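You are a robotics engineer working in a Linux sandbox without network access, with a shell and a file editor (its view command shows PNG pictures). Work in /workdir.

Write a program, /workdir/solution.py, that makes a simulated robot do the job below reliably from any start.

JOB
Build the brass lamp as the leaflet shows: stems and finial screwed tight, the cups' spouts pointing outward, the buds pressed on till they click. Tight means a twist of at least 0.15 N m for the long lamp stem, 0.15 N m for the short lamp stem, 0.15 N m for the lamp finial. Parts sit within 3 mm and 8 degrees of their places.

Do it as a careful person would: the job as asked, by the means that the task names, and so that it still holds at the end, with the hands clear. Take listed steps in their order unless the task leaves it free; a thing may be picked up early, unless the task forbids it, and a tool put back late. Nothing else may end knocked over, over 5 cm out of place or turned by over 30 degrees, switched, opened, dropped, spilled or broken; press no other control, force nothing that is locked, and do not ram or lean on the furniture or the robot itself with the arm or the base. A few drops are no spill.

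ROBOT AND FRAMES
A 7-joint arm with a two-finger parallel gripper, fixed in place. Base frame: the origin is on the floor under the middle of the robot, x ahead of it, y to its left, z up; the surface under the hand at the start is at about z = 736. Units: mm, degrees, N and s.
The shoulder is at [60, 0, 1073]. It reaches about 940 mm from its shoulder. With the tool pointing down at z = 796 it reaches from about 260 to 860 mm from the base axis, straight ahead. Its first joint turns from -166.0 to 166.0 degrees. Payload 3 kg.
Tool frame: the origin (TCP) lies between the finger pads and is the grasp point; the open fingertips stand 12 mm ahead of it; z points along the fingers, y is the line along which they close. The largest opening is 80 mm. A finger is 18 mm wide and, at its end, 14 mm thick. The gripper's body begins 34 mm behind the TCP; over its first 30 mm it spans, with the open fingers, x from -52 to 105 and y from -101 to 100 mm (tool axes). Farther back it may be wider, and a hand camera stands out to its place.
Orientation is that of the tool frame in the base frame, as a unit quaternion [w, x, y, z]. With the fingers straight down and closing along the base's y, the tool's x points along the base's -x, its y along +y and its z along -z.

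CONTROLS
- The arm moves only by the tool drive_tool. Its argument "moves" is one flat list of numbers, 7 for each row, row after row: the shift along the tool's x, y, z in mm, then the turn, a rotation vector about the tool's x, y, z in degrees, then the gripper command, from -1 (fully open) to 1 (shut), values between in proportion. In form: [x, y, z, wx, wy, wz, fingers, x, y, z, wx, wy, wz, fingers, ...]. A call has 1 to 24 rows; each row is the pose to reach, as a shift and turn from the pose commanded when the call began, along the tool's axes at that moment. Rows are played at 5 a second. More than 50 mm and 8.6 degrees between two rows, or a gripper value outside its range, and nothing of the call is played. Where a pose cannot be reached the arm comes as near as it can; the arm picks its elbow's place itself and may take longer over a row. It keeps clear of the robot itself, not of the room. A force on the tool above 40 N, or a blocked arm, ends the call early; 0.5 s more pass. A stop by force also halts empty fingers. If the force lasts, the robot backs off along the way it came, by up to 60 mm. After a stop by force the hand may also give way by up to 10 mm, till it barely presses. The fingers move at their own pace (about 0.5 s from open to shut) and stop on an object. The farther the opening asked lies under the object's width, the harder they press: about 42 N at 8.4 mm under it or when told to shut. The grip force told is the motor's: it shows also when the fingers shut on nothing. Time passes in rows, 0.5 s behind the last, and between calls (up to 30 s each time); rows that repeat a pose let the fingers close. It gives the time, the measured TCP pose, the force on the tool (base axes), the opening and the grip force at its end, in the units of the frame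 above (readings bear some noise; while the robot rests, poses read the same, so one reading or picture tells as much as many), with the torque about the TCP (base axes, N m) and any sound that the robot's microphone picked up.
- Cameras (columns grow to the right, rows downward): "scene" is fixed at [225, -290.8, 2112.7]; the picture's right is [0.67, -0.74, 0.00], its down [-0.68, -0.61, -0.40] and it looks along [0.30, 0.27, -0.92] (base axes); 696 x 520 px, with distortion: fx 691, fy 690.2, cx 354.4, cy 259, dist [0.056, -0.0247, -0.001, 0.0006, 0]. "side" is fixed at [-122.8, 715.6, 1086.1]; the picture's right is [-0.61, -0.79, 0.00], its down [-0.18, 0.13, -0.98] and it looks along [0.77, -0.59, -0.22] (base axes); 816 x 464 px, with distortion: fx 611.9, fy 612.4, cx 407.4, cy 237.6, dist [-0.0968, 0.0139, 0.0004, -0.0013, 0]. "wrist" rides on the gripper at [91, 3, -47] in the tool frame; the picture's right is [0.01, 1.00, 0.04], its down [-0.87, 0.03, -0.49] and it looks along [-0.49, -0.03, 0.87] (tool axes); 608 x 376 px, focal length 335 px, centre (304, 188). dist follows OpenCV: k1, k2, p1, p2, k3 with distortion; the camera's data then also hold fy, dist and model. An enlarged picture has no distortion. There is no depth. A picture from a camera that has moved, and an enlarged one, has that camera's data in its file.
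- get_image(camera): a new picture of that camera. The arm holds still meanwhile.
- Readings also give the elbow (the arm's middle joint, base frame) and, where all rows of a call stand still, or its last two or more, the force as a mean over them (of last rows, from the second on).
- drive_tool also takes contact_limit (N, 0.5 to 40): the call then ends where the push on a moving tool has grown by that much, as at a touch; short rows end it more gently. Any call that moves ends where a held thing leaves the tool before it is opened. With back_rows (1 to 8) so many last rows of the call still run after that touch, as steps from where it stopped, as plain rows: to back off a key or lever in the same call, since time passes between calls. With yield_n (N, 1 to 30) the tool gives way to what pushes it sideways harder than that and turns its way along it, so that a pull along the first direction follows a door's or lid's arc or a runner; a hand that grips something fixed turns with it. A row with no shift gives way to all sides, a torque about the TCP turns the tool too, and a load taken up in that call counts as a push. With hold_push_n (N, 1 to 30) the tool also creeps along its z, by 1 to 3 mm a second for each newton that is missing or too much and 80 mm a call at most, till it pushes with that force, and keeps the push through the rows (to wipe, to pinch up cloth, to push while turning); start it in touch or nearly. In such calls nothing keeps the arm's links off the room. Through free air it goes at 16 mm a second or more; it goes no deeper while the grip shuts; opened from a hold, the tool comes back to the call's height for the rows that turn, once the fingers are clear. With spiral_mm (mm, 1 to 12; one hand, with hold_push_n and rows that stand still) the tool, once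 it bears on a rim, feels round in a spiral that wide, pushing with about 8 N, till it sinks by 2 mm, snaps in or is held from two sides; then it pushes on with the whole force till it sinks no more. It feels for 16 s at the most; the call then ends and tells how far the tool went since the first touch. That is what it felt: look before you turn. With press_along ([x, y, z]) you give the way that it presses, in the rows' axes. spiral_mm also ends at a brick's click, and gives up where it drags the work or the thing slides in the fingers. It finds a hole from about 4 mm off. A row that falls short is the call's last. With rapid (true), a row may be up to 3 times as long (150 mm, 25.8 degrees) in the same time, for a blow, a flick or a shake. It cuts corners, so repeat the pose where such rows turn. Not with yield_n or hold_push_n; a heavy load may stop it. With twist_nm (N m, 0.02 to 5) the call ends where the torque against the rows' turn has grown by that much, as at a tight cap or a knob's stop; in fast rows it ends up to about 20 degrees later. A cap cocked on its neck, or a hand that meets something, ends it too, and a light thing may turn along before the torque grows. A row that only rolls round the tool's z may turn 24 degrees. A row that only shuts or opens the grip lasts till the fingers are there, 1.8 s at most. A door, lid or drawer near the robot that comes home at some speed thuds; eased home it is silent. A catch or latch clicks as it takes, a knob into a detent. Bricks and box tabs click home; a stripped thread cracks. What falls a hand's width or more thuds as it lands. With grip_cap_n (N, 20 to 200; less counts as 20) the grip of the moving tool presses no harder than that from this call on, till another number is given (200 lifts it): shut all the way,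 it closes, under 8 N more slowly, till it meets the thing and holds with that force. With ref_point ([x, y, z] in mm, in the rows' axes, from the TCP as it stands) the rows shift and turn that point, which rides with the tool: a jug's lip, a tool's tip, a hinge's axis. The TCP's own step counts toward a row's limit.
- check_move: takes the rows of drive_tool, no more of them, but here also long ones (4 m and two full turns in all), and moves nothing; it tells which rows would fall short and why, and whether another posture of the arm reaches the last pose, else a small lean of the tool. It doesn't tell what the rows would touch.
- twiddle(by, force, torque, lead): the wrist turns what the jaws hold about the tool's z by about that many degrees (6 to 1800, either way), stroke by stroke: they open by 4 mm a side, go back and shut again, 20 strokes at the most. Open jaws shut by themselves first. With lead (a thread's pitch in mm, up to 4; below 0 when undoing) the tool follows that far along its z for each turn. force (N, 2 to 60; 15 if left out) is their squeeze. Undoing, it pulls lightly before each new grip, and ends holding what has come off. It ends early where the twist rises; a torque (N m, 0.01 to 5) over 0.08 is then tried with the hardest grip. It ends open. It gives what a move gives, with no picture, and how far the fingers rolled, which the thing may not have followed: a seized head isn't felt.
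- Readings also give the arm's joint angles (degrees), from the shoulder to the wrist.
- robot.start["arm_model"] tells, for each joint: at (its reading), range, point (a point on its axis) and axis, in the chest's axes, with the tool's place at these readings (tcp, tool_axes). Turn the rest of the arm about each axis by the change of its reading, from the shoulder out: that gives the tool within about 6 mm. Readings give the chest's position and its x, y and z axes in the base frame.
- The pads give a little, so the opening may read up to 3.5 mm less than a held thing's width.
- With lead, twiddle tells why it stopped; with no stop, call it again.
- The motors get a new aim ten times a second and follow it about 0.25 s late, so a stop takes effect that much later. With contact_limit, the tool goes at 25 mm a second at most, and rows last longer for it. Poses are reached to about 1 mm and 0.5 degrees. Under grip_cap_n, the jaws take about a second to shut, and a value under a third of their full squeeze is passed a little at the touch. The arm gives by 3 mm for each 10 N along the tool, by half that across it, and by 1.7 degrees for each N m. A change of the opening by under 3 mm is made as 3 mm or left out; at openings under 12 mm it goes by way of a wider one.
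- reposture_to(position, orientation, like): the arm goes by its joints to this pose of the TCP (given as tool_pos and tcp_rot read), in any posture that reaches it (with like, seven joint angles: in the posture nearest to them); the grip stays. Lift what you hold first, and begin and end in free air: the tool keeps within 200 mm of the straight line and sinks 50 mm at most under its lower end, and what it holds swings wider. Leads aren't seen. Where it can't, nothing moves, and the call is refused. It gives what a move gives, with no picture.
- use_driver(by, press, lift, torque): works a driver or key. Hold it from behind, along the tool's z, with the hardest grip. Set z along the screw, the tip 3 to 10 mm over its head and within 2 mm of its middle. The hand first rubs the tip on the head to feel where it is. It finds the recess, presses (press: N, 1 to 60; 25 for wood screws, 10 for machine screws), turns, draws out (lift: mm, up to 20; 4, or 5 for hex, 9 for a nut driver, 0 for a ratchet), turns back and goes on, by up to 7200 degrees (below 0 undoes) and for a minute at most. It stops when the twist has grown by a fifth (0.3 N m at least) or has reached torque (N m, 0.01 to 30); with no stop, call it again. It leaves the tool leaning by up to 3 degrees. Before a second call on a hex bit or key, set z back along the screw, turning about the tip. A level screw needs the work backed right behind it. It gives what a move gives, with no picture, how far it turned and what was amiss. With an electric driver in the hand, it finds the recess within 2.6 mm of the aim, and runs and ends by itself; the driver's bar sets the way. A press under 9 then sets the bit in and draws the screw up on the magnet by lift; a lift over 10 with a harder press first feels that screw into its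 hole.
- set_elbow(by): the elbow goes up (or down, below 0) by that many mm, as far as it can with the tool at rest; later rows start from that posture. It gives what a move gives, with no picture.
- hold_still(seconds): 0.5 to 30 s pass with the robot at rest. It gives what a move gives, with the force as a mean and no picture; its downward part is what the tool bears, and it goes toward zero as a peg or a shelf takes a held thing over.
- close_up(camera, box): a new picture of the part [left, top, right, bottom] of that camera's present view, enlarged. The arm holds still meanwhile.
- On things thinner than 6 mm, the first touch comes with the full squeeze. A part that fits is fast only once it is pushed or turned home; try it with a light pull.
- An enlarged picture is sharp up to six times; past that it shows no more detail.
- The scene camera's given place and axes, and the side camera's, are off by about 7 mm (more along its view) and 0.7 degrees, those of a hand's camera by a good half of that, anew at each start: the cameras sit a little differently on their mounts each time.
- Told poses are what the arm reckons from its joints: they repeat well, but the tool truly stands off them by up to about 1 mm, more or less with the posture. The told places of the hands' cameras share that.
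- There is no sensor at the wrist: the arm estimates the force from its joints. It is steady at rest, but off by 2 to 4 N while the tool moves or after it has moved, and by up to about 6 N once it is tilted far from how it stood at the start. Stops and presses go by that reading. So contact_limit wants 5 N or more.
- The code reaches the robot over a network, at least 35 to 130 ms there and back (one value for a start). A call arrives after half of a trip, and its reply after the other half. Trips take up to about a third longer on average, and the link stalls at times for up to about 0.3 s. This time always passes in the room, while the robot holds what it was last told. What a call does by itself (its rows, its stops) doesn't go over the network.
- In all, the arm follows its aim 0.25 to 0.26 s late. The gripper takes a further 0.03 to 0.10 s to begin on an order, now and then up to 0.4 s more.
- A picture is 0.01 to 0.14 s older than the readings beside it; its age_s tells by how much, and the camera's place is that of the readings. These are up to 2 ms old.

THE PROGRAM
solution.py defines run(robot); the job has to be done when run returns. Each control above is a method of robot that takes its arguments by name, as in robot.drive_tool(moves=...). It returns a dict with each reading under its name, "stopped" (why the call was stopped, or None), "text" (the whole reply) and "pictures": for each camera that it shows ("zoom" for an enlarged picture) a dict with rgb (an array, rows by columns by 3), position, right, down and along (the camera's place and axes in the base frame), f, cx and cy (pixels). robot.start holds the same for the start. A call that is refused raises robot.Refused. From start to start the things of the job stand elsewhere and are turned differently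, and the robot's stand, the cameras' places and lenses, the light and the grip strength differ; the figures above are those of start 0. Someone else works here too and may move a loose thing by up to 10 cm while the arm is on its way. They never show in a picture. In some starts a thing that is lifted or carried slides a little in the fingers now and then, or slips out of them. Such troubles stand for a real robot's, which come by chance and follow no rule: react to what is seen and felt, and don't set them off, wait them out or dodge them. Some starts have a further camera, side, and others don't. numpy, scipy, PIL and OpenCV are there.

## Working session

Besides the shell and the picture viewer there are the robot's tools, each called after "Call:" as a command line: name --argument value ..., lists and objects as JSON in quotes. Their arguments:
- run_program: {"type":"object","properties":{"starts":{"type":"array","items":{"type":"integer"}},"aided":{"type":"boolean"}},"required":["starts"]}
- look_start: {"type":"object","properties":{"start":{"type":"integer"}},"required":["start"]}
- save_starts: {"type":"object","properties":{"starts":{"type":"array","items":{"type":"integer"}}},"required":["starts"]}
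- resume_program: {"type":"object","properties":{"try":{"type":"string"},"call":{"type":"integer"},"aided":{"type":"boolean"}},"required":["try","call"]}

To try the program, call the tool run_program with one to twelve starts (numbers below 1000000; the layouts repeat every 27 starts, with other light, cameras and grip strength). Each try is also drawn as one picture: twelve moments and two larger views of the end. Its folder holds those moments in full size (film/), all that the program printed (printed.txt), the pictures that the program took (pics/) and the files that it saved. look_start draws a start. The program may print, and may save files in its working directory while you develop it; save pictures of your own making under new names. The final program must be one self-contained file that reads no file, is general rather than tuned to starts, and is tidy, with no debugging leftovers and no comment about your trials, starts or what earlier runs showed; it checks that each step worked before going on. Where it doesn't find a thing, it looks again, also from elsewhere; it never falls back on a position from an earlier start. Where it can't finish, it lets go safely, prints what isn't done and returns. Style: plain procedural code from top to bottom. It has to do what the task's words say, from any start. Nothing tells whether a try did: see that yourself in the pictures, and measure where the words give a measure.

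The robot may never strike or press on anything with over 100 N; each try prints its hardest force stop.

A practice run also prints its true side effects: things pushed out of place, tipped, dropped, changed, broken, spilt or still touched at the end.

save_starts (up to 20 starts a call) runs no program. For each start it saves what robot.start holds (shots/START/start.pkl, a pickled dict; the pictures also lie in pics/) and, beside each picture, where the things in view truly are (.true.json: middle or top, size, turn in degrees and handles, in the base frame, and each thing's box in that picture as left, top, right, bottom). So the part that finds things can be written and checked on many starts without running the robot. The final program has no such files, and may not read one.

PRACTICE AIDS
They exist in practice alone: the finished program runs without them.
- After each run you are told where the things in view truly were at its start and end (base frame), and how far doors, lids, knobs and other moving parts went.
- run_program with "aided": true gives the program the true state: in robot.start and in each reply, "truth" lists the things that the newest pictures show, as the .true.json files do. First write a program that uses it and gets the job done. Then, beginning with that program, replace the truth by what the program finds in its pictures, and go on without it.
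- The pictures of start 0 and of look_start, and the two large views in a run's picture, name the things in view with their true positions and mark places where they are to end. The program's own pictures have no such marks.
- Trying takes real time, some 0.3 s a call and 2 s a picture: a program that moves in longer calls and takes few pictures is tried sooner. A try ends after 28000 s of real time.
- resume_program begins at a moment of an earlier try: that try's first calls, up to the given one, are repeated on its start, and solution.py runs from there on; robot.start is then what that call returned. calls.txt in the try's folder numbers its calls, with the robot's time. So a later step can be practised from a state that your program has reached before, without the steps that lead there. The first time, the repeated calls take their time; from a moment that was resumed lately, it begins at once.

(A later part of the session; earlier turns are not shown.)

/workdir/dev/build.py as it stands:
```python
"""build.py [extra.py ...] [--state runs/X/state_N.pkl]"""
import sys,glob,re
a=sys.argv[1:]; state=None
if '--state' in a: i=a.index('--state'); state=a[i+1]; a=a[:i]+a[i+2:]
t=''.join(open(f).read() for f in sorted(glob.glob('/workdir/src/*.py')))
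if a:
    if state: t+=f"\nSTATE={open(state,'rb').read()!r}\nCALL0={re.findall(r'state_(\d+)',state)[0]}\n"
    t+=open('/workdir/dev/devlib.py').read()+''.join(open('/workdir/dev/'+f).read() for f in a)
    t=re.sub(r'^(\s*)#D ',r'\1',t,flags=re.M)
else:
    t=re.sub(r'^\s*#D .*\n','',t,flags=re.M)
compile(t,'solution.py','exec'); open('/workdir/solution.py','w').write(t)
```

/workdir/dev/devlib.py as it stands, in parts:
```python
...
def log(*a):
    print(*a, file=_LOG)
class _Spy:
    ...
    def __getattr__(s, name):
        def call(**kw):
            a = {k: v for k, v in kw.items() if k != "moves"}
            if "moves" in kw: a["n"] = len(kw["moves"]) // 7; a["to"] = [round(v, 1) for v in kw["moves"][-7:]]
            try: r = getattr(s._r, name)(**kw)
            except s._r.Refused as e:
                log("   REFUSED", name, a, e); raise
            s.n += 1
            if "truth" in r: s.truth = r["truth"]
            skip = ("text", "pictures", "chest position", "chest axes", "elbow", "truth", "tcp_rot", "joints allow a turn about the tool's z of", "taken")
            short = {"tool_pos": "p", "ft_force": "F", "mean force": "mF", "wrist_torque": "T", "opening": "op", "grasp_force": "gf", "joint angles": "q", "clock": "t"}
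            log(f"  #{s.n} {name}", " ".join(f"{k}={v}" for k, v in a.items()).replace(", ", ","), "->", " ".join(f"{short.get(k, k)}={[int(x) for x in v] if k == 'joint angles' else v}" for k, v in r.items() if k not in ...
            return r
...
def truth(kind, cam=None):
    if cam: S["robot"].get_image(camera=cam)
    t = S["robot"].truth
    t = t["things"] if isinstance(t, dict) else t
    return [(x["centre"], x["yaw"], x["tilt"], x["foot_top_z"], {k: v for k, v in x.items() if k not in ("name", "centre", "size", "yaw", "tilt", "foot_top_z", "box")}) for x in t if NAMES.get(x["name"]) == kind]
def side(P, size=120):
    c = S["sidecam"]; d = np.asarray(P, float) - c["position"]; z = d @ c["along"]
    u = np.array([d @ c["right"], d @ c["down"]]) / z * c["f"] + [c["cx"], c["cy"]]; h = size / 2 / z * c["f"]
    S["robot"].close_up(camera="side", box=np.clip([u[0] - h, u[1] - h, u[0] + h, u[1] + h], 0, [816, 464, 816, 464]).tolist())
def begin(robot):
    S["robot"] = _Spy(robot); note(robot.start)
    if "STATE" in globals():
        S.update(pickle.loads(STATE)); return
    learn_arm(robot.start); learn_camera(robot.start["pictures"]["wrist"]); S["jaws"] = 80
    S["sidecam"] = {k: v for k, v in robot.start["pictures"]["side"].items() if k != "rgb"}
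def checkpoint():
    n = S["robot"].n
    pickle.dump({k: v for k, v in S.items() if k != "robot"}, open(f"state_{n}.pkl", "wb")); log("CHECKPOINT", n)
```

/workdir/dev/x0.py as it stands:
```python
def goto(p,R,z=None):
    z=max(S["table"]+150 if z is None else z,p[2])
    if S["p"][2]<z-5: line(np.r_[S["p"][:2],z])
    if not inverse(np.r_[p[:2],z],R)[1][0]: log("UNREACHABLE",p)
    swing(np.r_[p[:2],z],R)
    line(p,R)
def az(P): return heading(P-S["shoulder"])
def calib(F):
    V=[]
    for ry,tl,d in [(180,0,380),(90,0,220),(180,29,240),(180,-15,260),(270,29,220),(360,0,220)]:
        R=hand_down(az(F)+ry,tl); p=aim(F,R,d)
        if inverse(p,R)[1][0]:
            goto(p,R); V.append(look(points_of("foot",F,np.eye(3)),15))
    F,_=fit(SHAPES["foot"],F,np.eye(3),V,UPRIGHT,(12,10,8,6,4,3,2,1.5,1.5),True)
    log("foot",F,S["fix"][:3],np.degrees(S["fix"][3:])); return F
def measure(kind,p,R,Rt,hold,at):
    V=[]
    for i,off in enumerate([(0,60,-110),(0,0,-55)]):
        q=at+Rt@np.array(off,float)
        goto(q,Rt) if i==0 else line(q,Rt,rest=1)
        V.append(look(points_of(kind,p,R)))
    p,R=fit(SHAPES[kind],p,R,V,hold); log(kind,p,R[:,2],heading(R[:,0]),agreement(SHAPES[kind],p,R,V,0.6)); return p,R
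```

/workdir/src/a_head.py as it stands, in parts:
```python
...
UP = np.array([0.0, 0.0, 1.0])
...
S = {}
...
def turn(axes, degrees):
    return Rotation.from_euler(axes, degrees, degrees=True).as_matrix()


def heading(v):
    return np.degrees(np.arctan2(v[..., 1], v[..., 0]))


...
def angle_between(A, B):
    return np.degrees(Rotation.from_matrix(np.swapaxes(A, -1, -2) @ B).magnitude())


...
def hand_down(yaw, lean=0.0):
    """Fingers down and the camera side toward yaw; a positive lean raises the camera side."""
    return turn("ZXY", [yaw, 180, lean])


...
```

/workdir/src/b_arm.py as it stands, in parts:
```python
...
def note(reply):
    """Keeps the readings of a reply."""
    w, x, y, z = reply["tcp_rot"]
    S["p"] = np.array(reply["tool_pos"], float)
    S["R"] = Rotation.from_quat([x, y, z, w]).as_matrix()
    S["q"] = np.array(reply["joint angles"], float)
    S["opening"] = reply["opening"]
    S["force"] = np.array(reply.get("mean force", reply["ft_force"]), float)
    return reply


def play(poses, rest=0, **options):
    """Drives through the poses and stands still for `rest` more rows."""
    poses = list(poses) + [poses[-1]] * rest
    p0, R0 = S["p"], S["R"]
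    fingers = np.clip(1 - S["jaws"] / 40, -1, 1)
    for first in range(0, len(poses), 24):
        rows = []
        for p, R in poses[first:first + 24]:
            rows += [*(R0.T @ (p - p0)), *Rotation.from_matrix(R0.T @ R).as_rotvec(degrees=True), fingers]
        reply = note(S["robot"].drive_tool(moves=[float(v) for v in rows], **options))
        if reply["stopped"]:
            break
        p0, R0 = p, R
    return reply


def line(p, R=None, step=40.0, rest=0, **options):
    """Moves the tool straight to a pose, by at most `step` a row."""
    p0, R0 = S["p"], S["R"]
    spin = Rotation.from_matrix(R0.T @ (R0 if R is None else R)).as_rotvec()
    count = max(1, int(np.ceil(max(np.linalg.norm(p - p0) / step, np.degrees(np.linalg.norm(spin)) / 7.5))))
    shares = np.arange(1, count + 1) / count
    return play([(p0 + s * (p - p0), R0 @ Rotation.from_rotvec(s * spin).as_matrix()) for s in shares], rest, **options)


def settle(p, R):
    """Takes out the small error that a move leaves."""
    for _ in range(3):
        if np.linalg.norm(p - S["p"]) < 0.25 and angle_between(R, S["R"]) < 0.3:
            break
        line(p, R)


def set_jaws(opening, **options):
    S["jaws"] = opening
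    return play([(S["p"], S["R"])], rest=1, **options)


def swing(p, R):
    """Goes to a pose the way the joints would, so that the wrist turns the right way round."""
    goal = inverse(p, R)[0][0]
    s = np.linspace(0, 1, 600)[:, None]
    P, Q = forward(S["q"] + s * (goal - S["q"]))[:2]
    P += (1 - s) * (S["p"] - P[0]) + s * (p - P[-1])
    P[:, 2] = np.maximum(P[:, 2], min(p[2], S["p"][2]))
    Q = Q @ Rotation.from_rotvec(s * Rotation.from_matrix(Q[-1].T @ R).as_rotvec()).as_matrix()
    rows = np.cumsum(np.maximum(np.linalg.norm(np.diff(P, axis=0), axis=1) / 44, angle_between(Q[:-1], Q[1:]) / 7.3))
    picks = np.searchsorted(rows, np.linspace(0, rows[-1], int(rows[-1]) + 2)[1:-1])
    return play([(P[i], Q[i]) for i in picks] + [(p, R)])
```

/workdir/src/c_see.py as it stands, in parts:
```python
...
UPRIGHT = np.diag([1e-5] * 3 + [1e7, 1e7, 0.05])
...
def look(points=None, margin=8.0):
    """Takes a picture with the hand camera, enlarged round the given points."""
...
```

```bash
cd /workdir && cat dev/mont.py; python3 dev/mont.py 008 4 380 89-129; cat runs/008_start0/log.txt | head -50 | cut -c1-200
```

```text
import sys,cv2,numpy as np,glob,os
def mont(files,out,cols=3,w=608,gamma=0.7):
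    ims=[]
    for f in files:
        im=cv2.imread(f) if isinstance(f,str) else f
        im=(255*(im/255.)**gamma).astype(np.uint8)
        im=cv2.resize(im,(w,int(im.shape[0]*w/im.shape[1])),interpolation=cv2.INTER_AREA)
        if isinstance(f,str): cv2.putText(im,os.path.basename(f)[:-4],(4,16),0,0.5,(0,255,255),1)
        ims.append(im)
    h=max(i.shape[0] for i in ims)
    ims=[np.pad(i,((0,h-i.shape[0]),(0,0),(0,0))) for i in ims]
    while len(ims)%cols: ims.append(ims[0]*0)
    cv2.imwrite(out,np.vstack([np.hstack(ims[i:i+cols]) for i in range(0,len(ims),cols)]))
if __name__=='__main__':
    run=glob.glob(f'/workdir/runs/{int(sys.argv[1]):03d}_*')[0]
    cols=int(sys.argv[2]); w=int(sys.argv[3]); fs=[]
    for a in sys.argv[4:]:
        lo,*hi=a.split('-'); hi=hi[0] if hi else lo
        for i in range(int(lo),int(hi)+1): fs+=sorted(glob.glob(f'{run}/pics/{i:03d}_*.png'))
    mont(fs,'/workdir/tmp/m.png',cols,w)
  #1 drive_tool n=1 to=[-0.1,0.1,-25.7,0.0,0.0,0.0,-1.0] -> t=0.8 p=[476.3,-89.3,1020.9] F=[-2.3,0.2,1.1] T=[0.05,-0.2,0.06] op=79.9 gf=0.1 q=[2,-18,-14,145,-5,52,-7]
  #2 drive_tool n=5 to=[-72.9,183.5,1.8,0.2,0.2,-10.0,-1.0] -> t=3.2 p=[549.6,93.9,1019.8] F=[-2.5,-2.1,0.7] T=[0.23,-0.08,0.18] op=79.9 gf=0.1 q=[13,-4,-2,132,0,52,1]
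  #3 drive_tool n=1 to=[-0.0,0.2,-0.4,-0.1,0.1,-0.2,-1.0] -> t=4.7 p=[549.2,94.3,1019.9] F=[-4.4,-3.0,-0.2] T=[0.45,-0.3,0.12] op=79.9 gf=0.0 q=[13,-4,-2,132,0,52,0]
  #4 close_up camera=wrist box=[194,119,411,253] -> 
  #5 drive_tool n=13 to=[-101.1,7.4,133.8,0.1,-0.3,90.2,-1.0] -> t=8.1 p=[647.3,119.9,885.3] F=[-1.7,-1.2,1.5] T=[0.33,-0.17,0.12] op=79.9 gf=0.0 q=[19,23,-7,116,4,40,89]
  #6 drive_tool n=1 to=[-0.1,-0.2,4.2,-0.0,0.3,-0.2,-1.0] -> t=8.9 p=[647.5,119.7,881.6] F=[-1.0,-1.2,-0.2] T=[0.46,-0.15,0.18] op=79.9 gf=0.1 q=[18,23,-7,116,4,40,87]
  #7 close_up camera=wrist box=[113,60,496,297] -> 
  #8 drive_tool n=1 to=[0.0,-0.0,-9.7,0.0,0.0,0.0,-1.0] -> t=9.8 p=[647.4,119.5,891.0] F=[-0.9,-1.1,-0.7] T=[0.32,-0.07,0.07] op=79.9 gf=0.1 q=[18,22,-7,116,4,41,88]
  #9 drive_tool n=13 to=[-12.7,50.5,-0.6,22.5,22.4,-87.5,-1.0] -> t=13.0 p=[699.3,116.1,891.4] F=[-1.7,-0.5,-0.1] T=[0.25,-0.05,0.05] op=79.9 gf=0.1 q=[5,49,7,68,-4,91,2]
  #10 drive_tool n=1 to=[-0.1,-0.1,0.0,0.1,0.2,-0.1,-1.0] -> t=13.8 p=[699.4,116.1,891.4] F=[-1.2,-1.0,1.2] T=[0.34,0.01,-0.07] op=79.9 gf=0.0 q=[5,49,7,68,-4,91,2]
  #11 close_up camera=wrist box=[110,67,499,307] -> 
  #12 drive_tool n=1 to=[4.2,0.0,-7.7,0.0,0.0,0.0,-1.0] -> t=14.9 p=[698.9,116.4,899.9] F=[-1.3,-3.0,-2.0] T=[0.45,-0.02,-0.12] op=79.9 gf=0.0 q=[5,48,7,67,-4,92,2]
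  #13 drive_tool n=7 to=[120.1,-0.2,65.8,0.0,-43.8,-0.2,-1.0] -> t=17.1 p=[563.8,92.2,900.7] F=[-2.6,-1.6,1.3] T=[0.45,-0.38,0.02] op=79.9 gf=0.1 q=[1,6,8,144,-4,13,3]
  #14 drive_tool n=1 to=[-0.1,0.8,0.6,-0.1,-0.1,0.1,-1.0] -> t=17.9 p=[565.0,93.1,900.5] F=[-2.3,-1.7,0.4] T=[0.48,-0.34,0.03] op=79.9 gf=0.1 q=[1,7,8,144,-4,13,3]
  #15 close_up camera=wrist box=[152,93,459,283] -> 
  #16 drive_tool n=14 to=[-71.0,50.1,33.6,11.1,34.1,-91.1,-1.0] -> t=21.4 p=[632.1,155.1,886.4] F=[-1.1,-2.1,2.1] T=[0.43,-0.23,-0.19] op=79.9 gf=0.1 q=[11,26,11,111,-40,56,-51]
  #17 drive_tool n=1 to=[-7.7,-0.5,13.0,-0.1,0.1,0.2,-1.0] -> t=22.2 p=[632.7,156.4,871.4] F=[-0.5,-3.2,1.0] T=[0.59,-0.12,-0.02] op=79.9 gf=0.0 q=[12,27,10,111,-41,55,-49]
  #18 close_up camera=wrist box=[93,55,519,318] -> 
  #19 drive_tool n=1 to=[7.1,-0.1,-12.8,0.0,0.0,0.0,-1.0] -> t=23.1 p=[632.3,156.3,885.4] F=[-0.4,-1.9,0.4] T=[0.48,-0.04,-0.3] op=79.9 gf=0.0 q=[11,26,10,111,-40,56,-50]
  #20 drive_tool n=14 to=[52.9,-21.4,28.4,22.4,-22.7,-87.8,-1.0] -> t=26.5 p=[663.9,101.8,886.7] F=[-0.9,-1.2,0.0] T=[0.18,-0.03,0.04] op=79.9 gf=0.0 q=[-21,29,32,112,-21,44,-165]
  #21 drive_tool n=1 to=[-0.3,0.9,5.6,-0.2,-0.0,-0.1,-1.0] -> t=27.3 p=[664.0,99.8,880.6] F=[-0.5,-0.4,2.0] T=[0.02,0.15,0.09] op=79.9 gf=0.0 q=[-21,29,32,112,-22,43,-165]
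  #22 close_up camera=wrist box=[112,60,496,297] -> 
foot [645.59 101.45 737.17] [ 0.09 -1.07  6.24] [ 0.3  -0.58 -0.16]
  #23 drive_tool n=14 to=[-217.6,4.0,73.4,-0.1,0.1,99.5,0.5] -> t=30.9 p=[450.0,58.4,807.3] F=[-1.4,-1.9,0.2] T=[0.43,-0.01,0.05] op=20.0 gf=0.0 q=[-7,10,13,156,-11,13,-72]
  #24 drive_tool n=2 to=[-1.7,0.0,48.1,-0.0,-0.2,0.0,0.5] -> t=31.9 p=[450.0,60.0,759.1] F=[-1.6,-1.2,3.1] T=[0.3,-0.14,0.02] op=20.0 gf=0.2 q=[-1,20,5,153,-20,6,-66]
  #25 drive_tool n=3 to=[-0.0,-0.0,1.9,0.1,-0.2,0.2,0.5] -> t=33.1 p=[450.0,60.5,757.4] F=[-2.2,-1.7,1.6] mF=[-1.91,-1.04,2.18] T=[0.3,-0.27,0.0] op=20.0 gf=0.1 q=[-1,21,5,153,-20,5,-66]
  #26 drive_tool contact_limit=6 n=16 to=[0.5,0.1,15.2,-0.2,0.1,0.2,0.5] -> stopped=stopped in row 12: the force on the tool changed by as much as was asked; the commanded pose now lies on the row's l
  #27 hold_still seconds=0.5 -> t=37.2 p=[450.1,60.2,749.0] F=[-0.3,-1.4,2.6] mF=[-0.31,-1.32,2.65] T=[0.39,-0.13,0.01] op=20.0 gf=0.2 q=[0,22,4,152,-21,4,-65]
touch 0 11.829250085551621 [-0.31 -1.32  2.65]
  #28 close_up camera=side box=[490.08610007811046,284.99984416246366,557.8940675153925,352.8078115997457] -> 
  #29 drive_tool n=2 to=[-0.1,-0.2,-58.2,0.0,0.0,0.0,0.5] -> t=38.3 p=[450.4,59.8,807.0] F=[-2.0,0.3,1.7] T=[0.12,-0.12,0.05] op=20.0 gf=0.0 q=[-10,11,16,155,-12,14,-72]
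  #30 drive_tool n=4 to=[-0.2,0.4,-0.2,0.3,-24.9,0.1,0.5] -> t=39.7 p=[450.5,60.6,807.4] F=[-3.1,-2.4,0.0] T=[0.26,-0.2,0.03] op=20.0 gf=0.0 q=[-48,17,51,154,39,17,-126]
  #31 drive_tool n=2 to=[20.9,0.7,43.5,-0.3,-0.1,-0.0,0.5] -> t=40.7 p=[450.0,59.6,759.2] F=[-2.3,-2.8,2.0] T=[0.38,0.0,0.02] op=20.0 gf=0.1 q=[-43,29,44,151,34,9,-127]
  #32 drive_tool n=3 to=[0.5,-0.0,2.0,-0.0,-0.0,-0.1,0.5] -> t=41.9 p=[449.2,60.3,757.0] F=[-2.0,-2.3,2.4] mF=[-1.97,-2.45,2.35] T=[0.32,-0.03,0.06] op=20.0 gf=0.1 q=[-42,29,43,151,34,8,-127]
  #33 drive_tool contact_limit=6 n=15 to=[6.5,-0.8,13.3,-0.0,-0.2,-0.1,0.5] -> stopped=stopped in row 9: the force on the tool changed by as much as was asked; the commanded pose now lies on the row's
  #34 hold_still seconds=0.5 -> t=45.4 p=[449.4,59.9,751.2] F=[-3.0,-0.8,1.7] mF=[-3.04,-0.69,1.66] T=[0.18,-0.15,-0.11] op=20.0 gf=0.1 q=[-42,31,43,151,34,7,-127]
touch -25 14.029250085551666 [-3.04 -0.69  1.66]
  #35 close_up camera=side box=[490.6147998495081,283.64483015278455,558.4868455035358,351.5168758068124] -> 
  #36 drive_tool n=2 to=[-23.5,0.0,-50.8,0.0,0.0,0.0,0.5] -> t=46.5 p=[448.8,59.2,806.6] F=[-2.7,-0.9,-0.2] T=[0.15,-0.08,-0.18] op=20.0 gf=0.1 q=[-49,18,52,154,38,17,-125]
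  #37 drive_tool n=8 to=[-1.0,-1.2,-0.2,0.1,49.8,-0.2,0.5] -> t=48.7 p=[451.5,60.3,807.2] F=[-0.7,-1.9,-0.6] T=[0.08,-0.21,-0.12] op=20.0 gf=0.0 q=[0,13,13,148,-50,36,-31]
  #38 drive_tool n=2 to=[-20.0,1.5,43.7,-0.1,0.0,0.2,0.5] -> t=49.7 p=[449.1,60.4,759.3] F=[-0.5,-1.4,1.7] T=[0.41,0.06,-0.09] op=20.0 gf=0.0 q=[1,22,9,145,-59,32,-22]
  #39 drive_tool n=3 to=[-0.5,-0.9,2.1,-0.2,0.3,0.1,0.5] -> t=50.9 p=[449.9,59.7,757.3] F=[-1.7,-2.3,0.3] mF=[-1.57,-2.03,0.39] T=[0.37,-0.15,0.03] op=20.0 gf=0.1 q=[1,22,9,144,-59,33,-23]
  #40 drive_tool contact_limit=6 n=16 to=[-6.7,-0.2,13.6,0.4,0.0,-0.2,0.5] -> stopped=stopped in row 10: the force on the tool changed by as much as was asked; the commanded pose now lies on the row's
  #41 hold_still seconds=0.5 -> t=54.5 p=[450.5,59.7,751.6] F=[-2.5,-0.2,2.1] mF=[-2.52,-0.74,1.55] T=[0.14,-0.16,0.02] op=20.0 gf=0.1 q=[2,23,9,144,-60,33,-21]
touch 25 14.429250085551644 [-2.52 -0.74  1.55]
  #42 close_up camera=side box=[490.18762958806127,283.18574980391287,557.9933871800511,350.9915073959027] -> 
  #43 drive_tool n=2 to=[23.6,-0.2,-50.3,0.0,0.0,0.0,0.5] -> t=55.6 p=[449.9,59.5,806.8] F=[-1.3,-1.2,-0.6] T=[0.16,-0.08,-0.19] op=20.0 gf=0.0 q=[0,13,12,148,-51,36,-30]
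  #44 drive_tool n=3 to=[-0.3,-0.1,-0.5,-0.1,19.9,-0.1,0.5] -> t=56.8 p=[450.2,60.1,807.9] F=[1.8,-2.2,-0.1] T=[0.35,0.12,-0.32] op=20.0 gf=0.1 q=[9,19,13,141,-56,58,-20]
  #45 drive_tool n=2 to=[-34.4,0.2,34.5,-0.1,0.0,0.0,0.5] -> t=57.8 p=[450.6,60.1,758.8] F=[-1.0,-1.7,1.1] T=[0.36,-0.09,-0.06] op=20.0 gf=0.1 q=[10,27,11,137,-61,55,-14]
  #46 drive_tool n=3 to=[-1.1,0.6,1.2,-0.2,-0.1,0.1,0.5] -> t=59.0 p=[450.2,60.1,757.5] F=[-2.1,-0.9,1.2] mF=[-2.03,-1.02,1.24] T=[0.35,-0.16,0.04] op=20.0 gf=0.0 q=[10,28,11,137,-61,55,-14]
```

View /workdir/tmp/m.png

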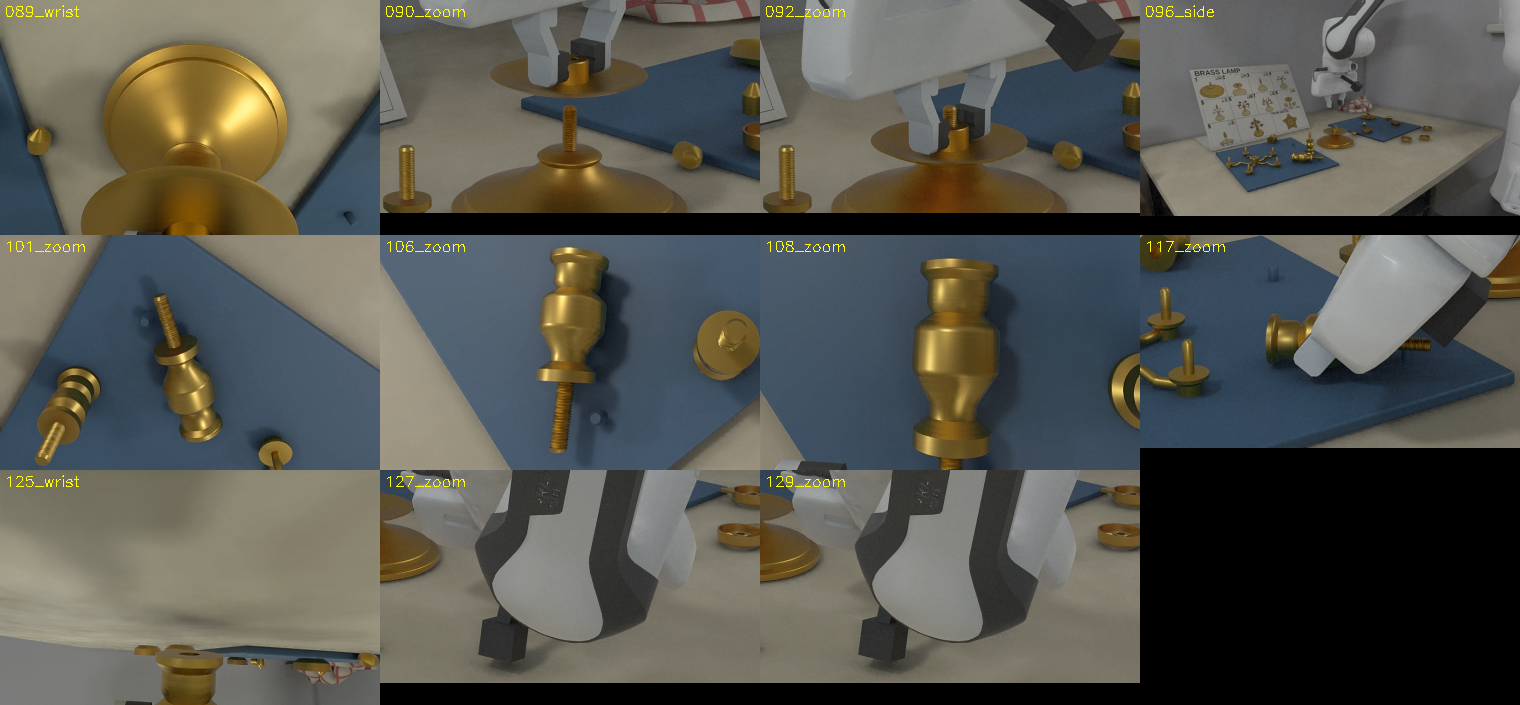

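View /workdir/runs/003_start0/pics/010_zoom.png

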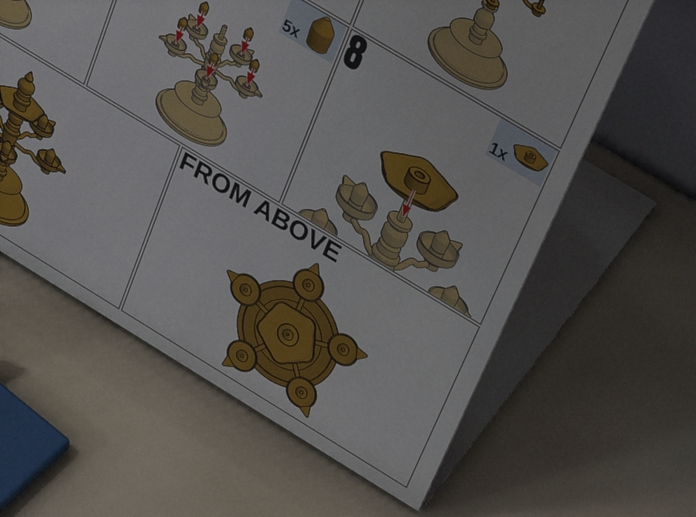

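View /workdir/start0/pics/000_scene.png

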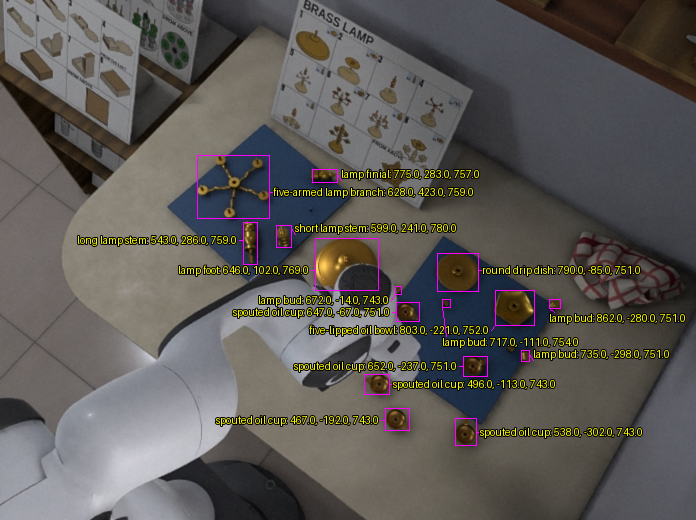

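```bash
cd /workdir && python3 - <<'E'
import re
t=open('dev/devlib.py').read()
t=t.replace('''if k not in skip and v is not None and "of its own" not in k)''','''if k not in skip and v is not None and "of its own" not in k and not k.startswith("stopped in"))''')
t=t.replace('''            s.n += 1
''','''            s.n += 1
            if r.get("stopped"): r = dict(r, stopped=r["stopped"].replace("the force on the tool changed by as much as was asked; the commanded pose now lies on the row's line, as far along as","TOUCH"))
            if "box" in a: a["box"] = [int(v) for v in a["box"]]
''')
open('dev/devlib.py','w').write(t)
E
cat > dev/x2.py <<'E'
def raw(poses,**o):
    p0,R0=S["aim"]; rows=[]
    for p,R in poses: rows+=[*(R0.T@(p-p0)),*Rotation.from_matrix(R0.T@R).as_rotvec(degrees=True),1-S["jaws"]/40]
    r=note(S["robot"].drive_tool(moves=[float(v) for v in rows],**o)); S["aim"]=(p,R)
    log("      ERR",S["p"]-p,Rotation.from_matrix(S["R"]@R.T).as_rotvec(degrees=True)); return r
def run(robot):
    begin(robot); F=S["F"]; rb=S["robot"]
    line(S["p"]+100*UP)
    L=np.array([451,58,F[2]]); Rt=hand_down(az(L)+180); S["jaws"]=44
    L,_=measure("long stem",L,np.eye(3),Rt,UPRIGHT,L+62*UP)
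    S["aim"]=(S["p"],S["R"]); c=S["p"].copy()
    rng=np.random.default_rng(0)
    for k in range(4):
        d=np.r_[rng.uniform(-25,25,2),20]
        raw([(c+d,Rt)]); raw([(c,Rt)]); raw([(c,Rt)]); raw([(c,Rt)]*5)
        raw([(c+d,Rt)]); raw([(c+d*s,Rt) for s in (0.5,0.2,0.08,0.03,0.01,0)])
        raw([(c+[0.4,0,0],Rt)]); raw([(c+[0.4,0.4,0],Rt)]); raw([(c+[0.4,0.4,-z],Rt) for z in (2,4,6)])
    g=L+62*UP
    line(g,Rt,step=15,rest=1); set_jaws(0); side(g,150)
    log("held",S["R"].T@(L-S["p"]))
    Rt=hand_down(az(F)+180); line(g+100*UP); goto(F+(66+62+8)*UP,Rt,F[2]+165); settle(F+(66+62+8)*UP,Rt); look(); side(F+90*UP)
    checkpoint()
    line(F+(55+62)*UP,Rt,step=1.5,contact_limit=7); log("stem z",S["p"][2]-62-F[2]); side(F+90*UP); look()
    checkpoint()
    for k in range(6):
        r=note(rb.twiddle(by=1800,lead=1.25,torque=0.25)); log(r["text"][:700]); side(F+90*UP); log(truth("long stem","side"),truth("foot"),truth("dish"))
        if r["stopped"]: break
    checkpoint()
E
python3 dev/build.py x0.py x2.py --state runs/008_start0/state_109.pkl
```

```text
(no output)
```

Call:
resume_program --try "008_start0" --call 109 --aided true

```text
start 0: the program ran to its end; ended at 316 s after 59 calls; force stops 0; side effects: none; picture: runs/009_start0/film.png
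truly, at the start (base frame, mm): lamp foot middle [646.0, 102.0, 769.0], turned 162.0 degrees; round drip dish middle [790.0, -85.0, 751.0], turned 96.0 degrees; five-armed lamp branch middle [628.0, 423.0, 759.0], turned -18.0 degrees; five-lipped oil bowl middle [803.0, -221.0, 752.0], turned 96.0 degrees; spouted oil cup middle [496.0, -113.0, 743.0], turned 113.0 degrees; spouted oil cup middle [467.0, -192.0, 743.0], turned -87.0 degrees; spouted oil cup middle [538.0, -302.0, 743.0], turned 34.0 degrees; spouted oil cup middle [647.0, -67.0, 751.0], turned -82.0 degrees; spouted oil cup middle [652.0, -237.0, 751.0], turned -28.0 degrees; long lamp stem middle [543.0, 286.0, 759.0], turned -133.0 degrees; short lamp stem middle [599.0, 241.0, 780.0], turned 49.0 degrees; lamp finial middle [775.0, 283.0, 757.0], turned 43.0 degrees; lamp bud middle [672.0, -14.0, 743.0], turned -14.0 degrees; lamp bud middle [717.0, -111.0, 754.0], turned 96.0 degrees; lamp bud middle [862.0, -280.0, 751.0], turned -111.0 degrees; lamp bud middle [735.0, -298.0, 751.0], turned -46.0 degrees
truly, at the end (base frame, mm): lamp foot middle [645.0, 102.0, 769.0], turned 162.0 degrees; round drip dish middle [645.0, 102.0, 783.0], turned 118.0 degrees; five-armed lamp branch middle [628.0, 423.0, 759.0], turned -18.0 degrees; five-lipped oil bowl middle [803.0, -221.0, 752.0], turned 96.0 degrees; spouted oil cup middle [496.0, -113.0, 743.0], turned 113.0 degrees; spouted oil cup middle [467.0, -192.0, 743.0], turned -87.0 degrees; spouted oil cup middle [538.0, -302.0, 743.0], turned 34.0 degrees; spouted oil cup middle [647.0, -67.0, 751.0], turned -82.0 degrees; spouted oil cup middle [652.0, -237.0, 751.0], turned -28.0 degrees; long lamp stem middle [645.0, 102.0, 836.0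], turned -31.0 degrees; short lamp stem middle [599.0, 241.0, 780.0], turned 49.0 degrees; lamp finial middle [775.0, 283.0, 757.0], turned 43.0 degrees; lamp bud middle [672.0, -14.0, 743.0], turned -14.0 degrees; lamp bud middle [717.0, -111.0, 754.0], turned 96.0 degrees; lamp bud middle [862.0, -280.0, 751.0], turned -111.0 degrees; lamp bud middle [735.0, -298.0, 751.0], turned -46.0 degrees
```

```bash
cd /workdir && grep ERR runs/009_start0/log.txt | paste - - - | tr -s ' '; sed -n '/held/,$p' runs/009_start0/log.txt | cut -c1-420; ls runs/009_start0/pics | grep png | tr '\n' ' '
```

```text
 ERR [ 0.35 -0.49 0.2 ] [ 0.22 0.13 -0.3 ]	 ERR [-0.4 0.3 0.8] [ 0.1 0.24 -0.3 ]	 ERR [-0.2 -0.1 0.8] [ 0.22 0.13 -0.3 ]
 ERR [-0.2 -0.1 0.9] [ 0.22 0.13 -0.3 ]	 ERR [-0.05 -0.99 0.6 ] [ 0.33 0.14 -0.29]	 ERR [ 0.1 -0.6 0.8] [ 0.22 0.13 -0.29]
 ERR [-0.2 -0.7 0.9] [ 0.22 0.13 -0.29]	 ERR [ 0.5 -0.5 0.9] [ 0.22 0.13 -0.29]	 ERR [-0.3 0. 0.6] [ 0.22 0.13 -0.29]
 ERR [-0.65 -0.33 0. ] [ 0.47 -0.08 -0.18]	 ERR [-0.5 -1. 0.5] [ 0.33 0.14 -0.29]	 ERR [-0.7 -1. 0.5] [ 0.34 0.03 -0.18]
 ERR [-0.7 -0.9 0.5] [ 0.34 0.03 -0.18]	 ERR [-0.55 -0.83 0.5 ] [ 0.47 -0.08 -0.06]	 ERR [-0.5 -0.9 0.6] [ 0.24 -0.1 -0.29]
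 ERR [-0.9 -0.8 0.6] [ 0.34 0.03 -0.18]	 ERR [-0.2 -0.5 0.5] [ 0.34 0.03 -0.18]	 ERR [-0.6 0.2 0.4] [ 0.35 -0.09 -0.18]
 ERR [ 0.34 -1.14 1.1 ] [ 0.23 0.02 -0.29]	 ERR [-0.3 -0.7 0.6] [ 0.47 -0.08 -0.18]	 ERR [-0.2 -0.5 0.7] [ 0.35 -0.09 -0.18]
 ERR [-0.2 -0.5 0.7] [ 0.34 0.03 -0.18]	 ERR [ 0.04 -0.94 0.8 ] [ 0.23 0.02 -0.18]	 ERR [-0.4 -0.5 0.4] [ 0.34 0.03 -0.18]
 ERR [-0.6 -0.3 0.4] [ 0.34 0.03 -0.18]	 ERR [-0.6 -0.7 0.4] [ 0.34 0.03 -0.18]	 ERR [-0.4 -0.7 0.3] [ 0.35 -0.09 -0.29]
 ERR [-0.13 -0.37 0.7 ] [ 0.24 -0.1 -0.06]	 ERR [-0.5 -0.5 0.5] [ 0.35 -0.09 -0.18]	 ERR [-0.3 -0.6 0.5] [ 0.35 -0.09 -0.18]
 ERR [-0.3 -0.6 0.5] [ 0.35 -0.09 -0.18]	 ERR [-0.43 -0.37 0.2 ] [ 0.23 0.02 -0.18]	 ERR [-0.2 -0.7 0.6] [ 0.35 -0.09 -0.18]
 ERR [-0.6 -0.5 0.6] [ 0.35 -0.09 -0.18]	 ERR [-0.1 -0.8 0.6] [ 0.35 -0.09 -0.18]	 ERR [-0.1 -0.7 0.3] [ 0.35 -0.09 -0.18]
held [-0.45  0.31 62.07]
  #155 drive_tool n=3 to=[0.5,0.1,-99.9,0.0,0.0,0.0,1.0] -> t=189.1 p=[448.2,57.5,897.8] F=[-1.6,-2.0,-2.4] T=[0.43,0.0,-0.2] op=25.1 gf=42.7 q=[69,-15,-64,156,-25,33,18]
  #156 drive_tool n=6 to=[-201.6,15.1,-5.6,0.0,-0.3,-1.6,1.0] -> t=191.7 p=[645.3,101.6,903.7] F=[-1.0,-1.8,-1.3] T=[0.3,-0.17,0.22] op=25.1 gf=41.8 q=[50,27,-42,116,25,45,-17]
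  #157 drive_tool n=1 to=[-0.2,-0.1,30.5,-0.2,0.2,0.4,1.0] -> t=192.7 p=[645.4,101.5,873.1] F=[-2.6,-4.3,-1.2] T=[0.59,-0.33,-0.03] op=25.1 gf=41.6 q=[48,30,-39,116,28,42,-18]
  #158 get_image camera=wrist -> 
  #159 close_up camera=side box=[383,222,455,294] -> 
CHECKPOINT 159
  #160 drive_tool contact_limit=7 n=13 to=[-0.2,-0.2,18.9,0.2,0.0,-0.1,1.0] -> stopped=stopped in row 9: TOUCH the tool got t=195.4 p=[646.0,101.5,864.3] F=[-1.2,-2.7,-2.4] T=[0.38,-0.3,-0.04] op=25.1 gf=42.2 q=[47,31,-38,116,29,41,-19]
stem z 65.12925008555158
  #161 close_up camera=side box=[383,222,455,294] -> 
  #162 get_image camera=wrist -> 
CHECKPOINT 162
  #163 twiddle by=1800 lead=1.25 torque=0.25 -> t=259.0 p=[646.6,101.2,859.7] F=[-1.3,-2.6,2.7] mF=[-1.62,-2.34,2.09] T=[0.18,-0.21,-0.12] op=40.0 gf=0.1 q=[36,28,-27,116,20,40,116] fingers rolled=1030.0 strokes=7
clock: 259.0
tool_pos: [646.6, 101.2, 859.7]
tcp_rot: [-0.004, 0.869, 0.495, -0.008]
ft_force: [-1.3, -2.6, 2.7]
mean force: [-1.62, -2.34, 2.09]
wrist_torque: [0.18, -0.21, -0.12]
opening: 40.0
grasp_force: 0.1
joint angles: [36.6, 28.9, -27.5, 116.0, 20.3, 40.8, 116.9]
elbow: [256.9, 99.0, 1313.9]
chest position: [0.0, -0.0, 1073.1]
chest axes: [[1.0, 0.0, 0.0], [0.0, 1.0, 0.0], [0.0, 0.0, 1.0]]
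fingers rolled: 1030.0
strokes: 7
  #164 close_up camera=side box=[383,222,455,294] -> 
  #165 get_image camera=side -> 
[([646.0, 102.0, 838.0], 164.0, 0, [793.0, 884.0], {})] [([646.0, 102.0, 769.0], 162.0, 0, [736.0, 802.0], {})] [([645.0, 102.0, 783.0], 118.0, 0, [776.0, 791.0], {})]
  #166 twiddle by=1800 lead=1.25 torque=0.25 -> stopped=the twist at the wrist rose to the torque asked for t=315.3 p=[646.1,101.3,858.4] F=[-1.2,-1.2,0.9] mF=[-1.29,-1.21,0.86] T=[0.31,-0.05,-0.09] op=39.4 gf=0.0 q=[4,25,5,117,-3,38,-22] fingers rolled=544.0 strokes=6
clock: 315.3
tool_pos: [646.1, 101.3, 858.4]
tcp_rot: [-0.007, -0.303, 0.953, 0.0]
ft_force: [-1.2, -1.2, 0.9]
mean force: [-1.29, -1.21, 0.86]
wrist_torque: [0.31, -0.05, -0.09]
opening: 39.4
grasp_force: 0.0
joint angles: [4.9, 25.8, 5.0, 117.0, -3.8, 38.2, -22.9]
elbow: [269.9, 24.8, 1322.1]
chest position: [0.0, -0.0, 1073.1]
chest axes: [[1.0, 0.0, 0.0], [0.0, 1.0, 0.0], [0.0, 0.0, 1.0]]
fingers rolled: 544.0
strokes: 6
stopped: the twist at the wrist rose to the torque asked for
  #167 close_up camera=side box=[383,222,455,294] -> 
  #168 get_image camera=side -> 
[([645.0, 102.0, 836.0], -31.0, 0, [791.0, 882.0], {})] [([645.0, 102.0, 769.0], 162.0, 0, [736.0, 802.0], {})] [([645.0, 102.0, 783.0], 118.0, 0, [776.0, 791.0], {})]
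CHECKPOINT 168
132_side.png 137_zoom.png 139_zoom.png 182_zoom.png 187_wrist.png 188_zoom.png 190_zoom.png 191_wrist.png 194_zoom.png 195_side.png 198_zoom.png 199_side.png 
```

```bash
cd /workdir && python3 dev/mont.py 009 4 400 137-194 198
```

```text
(no output)
```

View /workdir/tmp/m.png

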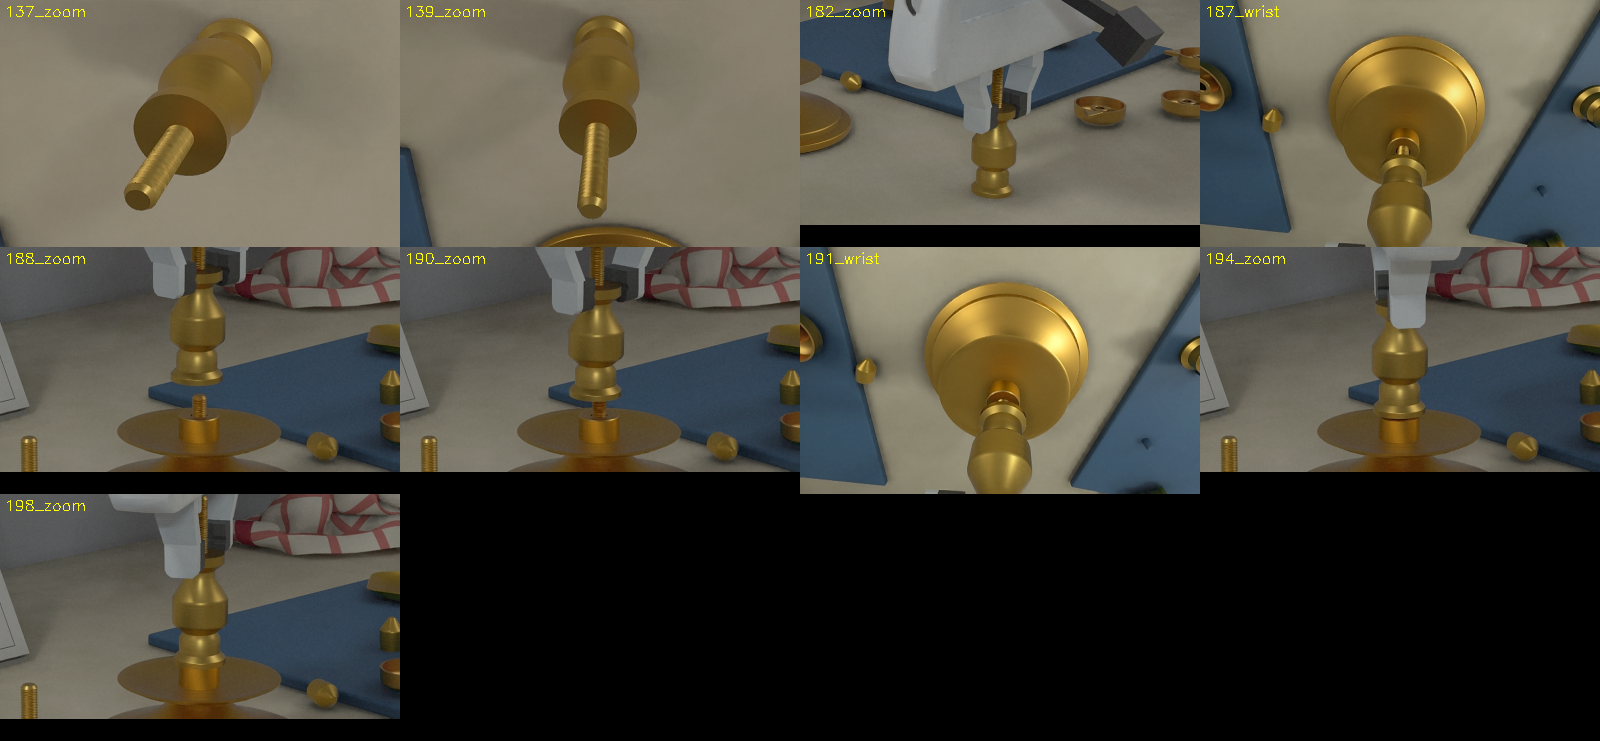

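```bash
cd /workdir && python3 - <<'E'
t=open('src/b_arm.py').read()
a=t.index('def play'); b=t.index('def swing')
t=t[:a]+'''def play(poses, rest=0, **options):
    """Drives through the poses and stands still for `rest` more rows.

    Rows count from the commanded pose, which isn't told: S["aim"] follows it, corrected by the readings.
    """
    poses = list(poses) + [poses[-1]] * rest
    fingers = np.clip(1 - S["jaws"] / 40, -1, 1)
    for first in range(0, len(poses), 24):
        p0, R0 = S["aim"]
        rows = []
        for p, R in poses[first:first + 24]:
            rows += [*(R0.T @ (p - p0)), *Rotation.from_matrix(R0.T @ R).as_rotvec(degrees=True), fingers]
        reply = note(S["robot"].drive_tool(moves=[float(v) for v in rows], **options))
        if reply["stopped"]:
            break
        if np.linalg.norm(S["p"] - p) < 4 and "hold_push_n" not in options:
            S["aim"] = between((p, R), (S["p"], S["R"]), 0.4)
    return reply


def between(start, end, share):
    spin = Rotation.from_matrix(start[1].T @ end[1]).as_rotvec()
    return start[0] + share * (end[0] - start[0]), start[1] @ Rotation.from_rotvec(share * spin).as_matrix()


def line(p, R=None, step=40.0, rest=0, **options):
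    """Moves the tool straight to a pose, by at most `step` a row."""
    start = S["aim"]
    end = (p, start[1] if R is None else R)
    count = int(max(np.linalg.norm(p - start[0]) / step, angle_between(start[1], end[1]) / 7.5)) + 1
    return play([between(start, end, (k + 1) / count) for k in range(count)], rest, **options)


def settle(p, R):
    """Takes out the small error that a move leaves."""
    for _ in range(4):
        if np.linalg.norm(p - S["p"]) < 0.35 and angle_between(R, S["R"]) < 0.35:
            break
        line(p, R)


def set_jaws(opening, **options):
    S["jaws"] = opening
    return play([S["aim"]], rest=1, **options)


'''+t[b:]
t=t.replace('''    S["q"] = np.array(reply["joint angles"], float)
''','''    S["aim"] = (S["p"], S["R"])
    S["q"] = np.array(reply["joint angles"], float)
''')
open('src/b_arm.py','w').write(t)
E
cat > dev/x3.py <<'E'
def run(robot):
    begin(robot); F=S["F"]; rb=S["robot"]; S["aim"]=(S["p"],S["R"])
    r=play([S["aim"]],rest=4,hold_push_n=10,spiral_mm=3); log("stem z",S["p"][2]-62-F[2]); side(F+70*UP,80)
    log(truth("long stem","side"))
    set_jaws(36); log(truth("long stem","side")); side(F+70*UP,80)
    p,R=S["aim"]
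    def roll(by,step=22,dz=0,**o):
        p,R=S["aim"]; n=int(abs(by)/step)+1
        return play([(p-dz*UP*(k+1)/n,R@turn("z",by*(k+1)/n)) for k in range(n)],**o)
    roll(-170)
    for k in range(9):
        set_jaws(0)
        for h in range(2):
            r=roll(140,dz=140/360*1.25,twist_nm=0.3)
            if r["stopped"]: break
        log(truth("long stem","side"),truth("foot"))
        if r["stopped"]: break
        set_jaws(36); side(F+70*UP,80); roll(-140); roll(-140)
    set_jaws(36); roll(-S["q"][6]-60); set_jaws(0)
    for k in range(14):
        roll(4,rest=2); log(truth("long stem","side")[0][1],truth("foot")[0][1],heading(S["R"][:,0]))
E
python3 dev/build.py x0.py x3.py --state runs/009_start0/state_162.pkl; head -3 runs/009_start0/calls.txt | cut -c1-150; tail -2 runs/009_start0/calls.txt | cut -c1-150
```

```text
1 0.8 s drive_tool
2 3.2 s drive_tool
3 4.7 s drive_tool
167 315.4 s close_up
168 315.5 s get_image
```

Call:
resume_program --try "009_start0" --call 162 --aided true

```text
start 0: the program ran to its end; ended at 287 s after 81 calls; force stops 0; side effects: lamp lower is still touched; picture: runs/010_start0/film.png
truly, at the start (base frame, mm): lamp foot middle [646.0, 102.0, 769.0], turned 162.0 degrees; round drip dish middle [790.0, -85.0, 751.0], turned 96.0 degrees; five-armed lamp branch middle [628.0, 423.0, 759.0], turned -18.0 degrees; five-lipped oil bowl middle [803.0, -221.0, 752.0], turned 96.0 degrees; spouted oil cup middle [496.0, -113.0, 743.0], turned 113.0 degrees; spouted oil cup middle [467.0, -192.0, 743.0], turned -87.0 degrees; spouted oil cup middle [538.0, -302.0, 743.0], turned 34.0 degrees; spouted oil cup middle [647.0, -67.0, 751.0], turned -82.0 degrees; spouted oil cup middle [652.0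, -237.0, 751.0], turned -28.0 degrees; long lamp stem middle [543.0, 286.0, 759.0], turned -133.0 degrees; short lamp stem middle [599.0, 241.0, 780.0], turned 49.0 degrees; lamp finial middle [775.0, 283.0, 757.0], turned 43.0 degrees; lamp bud middle [672.0, -14.0, 743.0], turned -14.0 degrees; lamp bud middle [717.0, -111.0, 754.0], turned 96.0 degrees; lamp bud middle [862.0, -280.0, 751.0], turned -111.0 degrees; lamp bud middle [735.0, -298.0, 751.0], turned -46.0 degrees
truly, at the end (base frame, mm): lamp foot middle [645.0, 101.0, 769.0], turned 128.0 degrees; round drip dish middle [645.0, 102.0, 783.0], turned 84.0 degrees; five-armed lamp branch middle [628.0, 423.0, 759.0], turned -18.0 degrees; five-lipped oil bowl middle [803.0, -221.0, 752.0], turned 96.0 degrees; spouted oil cup middle [496.0, -113.0, 743.0], turned 113.0 degrees; spouted oil cup middle [467.0, -192.0, 743.0], turned -87.0 degrees; spouted oil cup middle [538.0, -302.0, 743.0], turned 34.0 degrees; spouted oil cup middle [647.0, -67.0, 751.0], turned -82.0 degrees; spouted oil cup middle [652.0, -237.0, 751.0], turned -28.0 degrees; long lamp stem middle [645.0, 101.0, 836.0], turned 58.0 degrees; short lamp stem middle [599.0, 241.0, 780.0], turned 49.0 degrees; lamp finial middle [775.0, 283.0, 757.0], turned 43.0 degrees; lamp bud middle [672.0, -14.0, 743.0], turned -14.0 degrees; lamp bud middle [717.0, -111.0, 754.0], turned 96.0 degrees; lamp bud middle [862.0, -280.0, 751.0], turned -111.0 degrees; lamp bud middle [735.0, -298.0, 751.0], turned -46.0 degrees
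```

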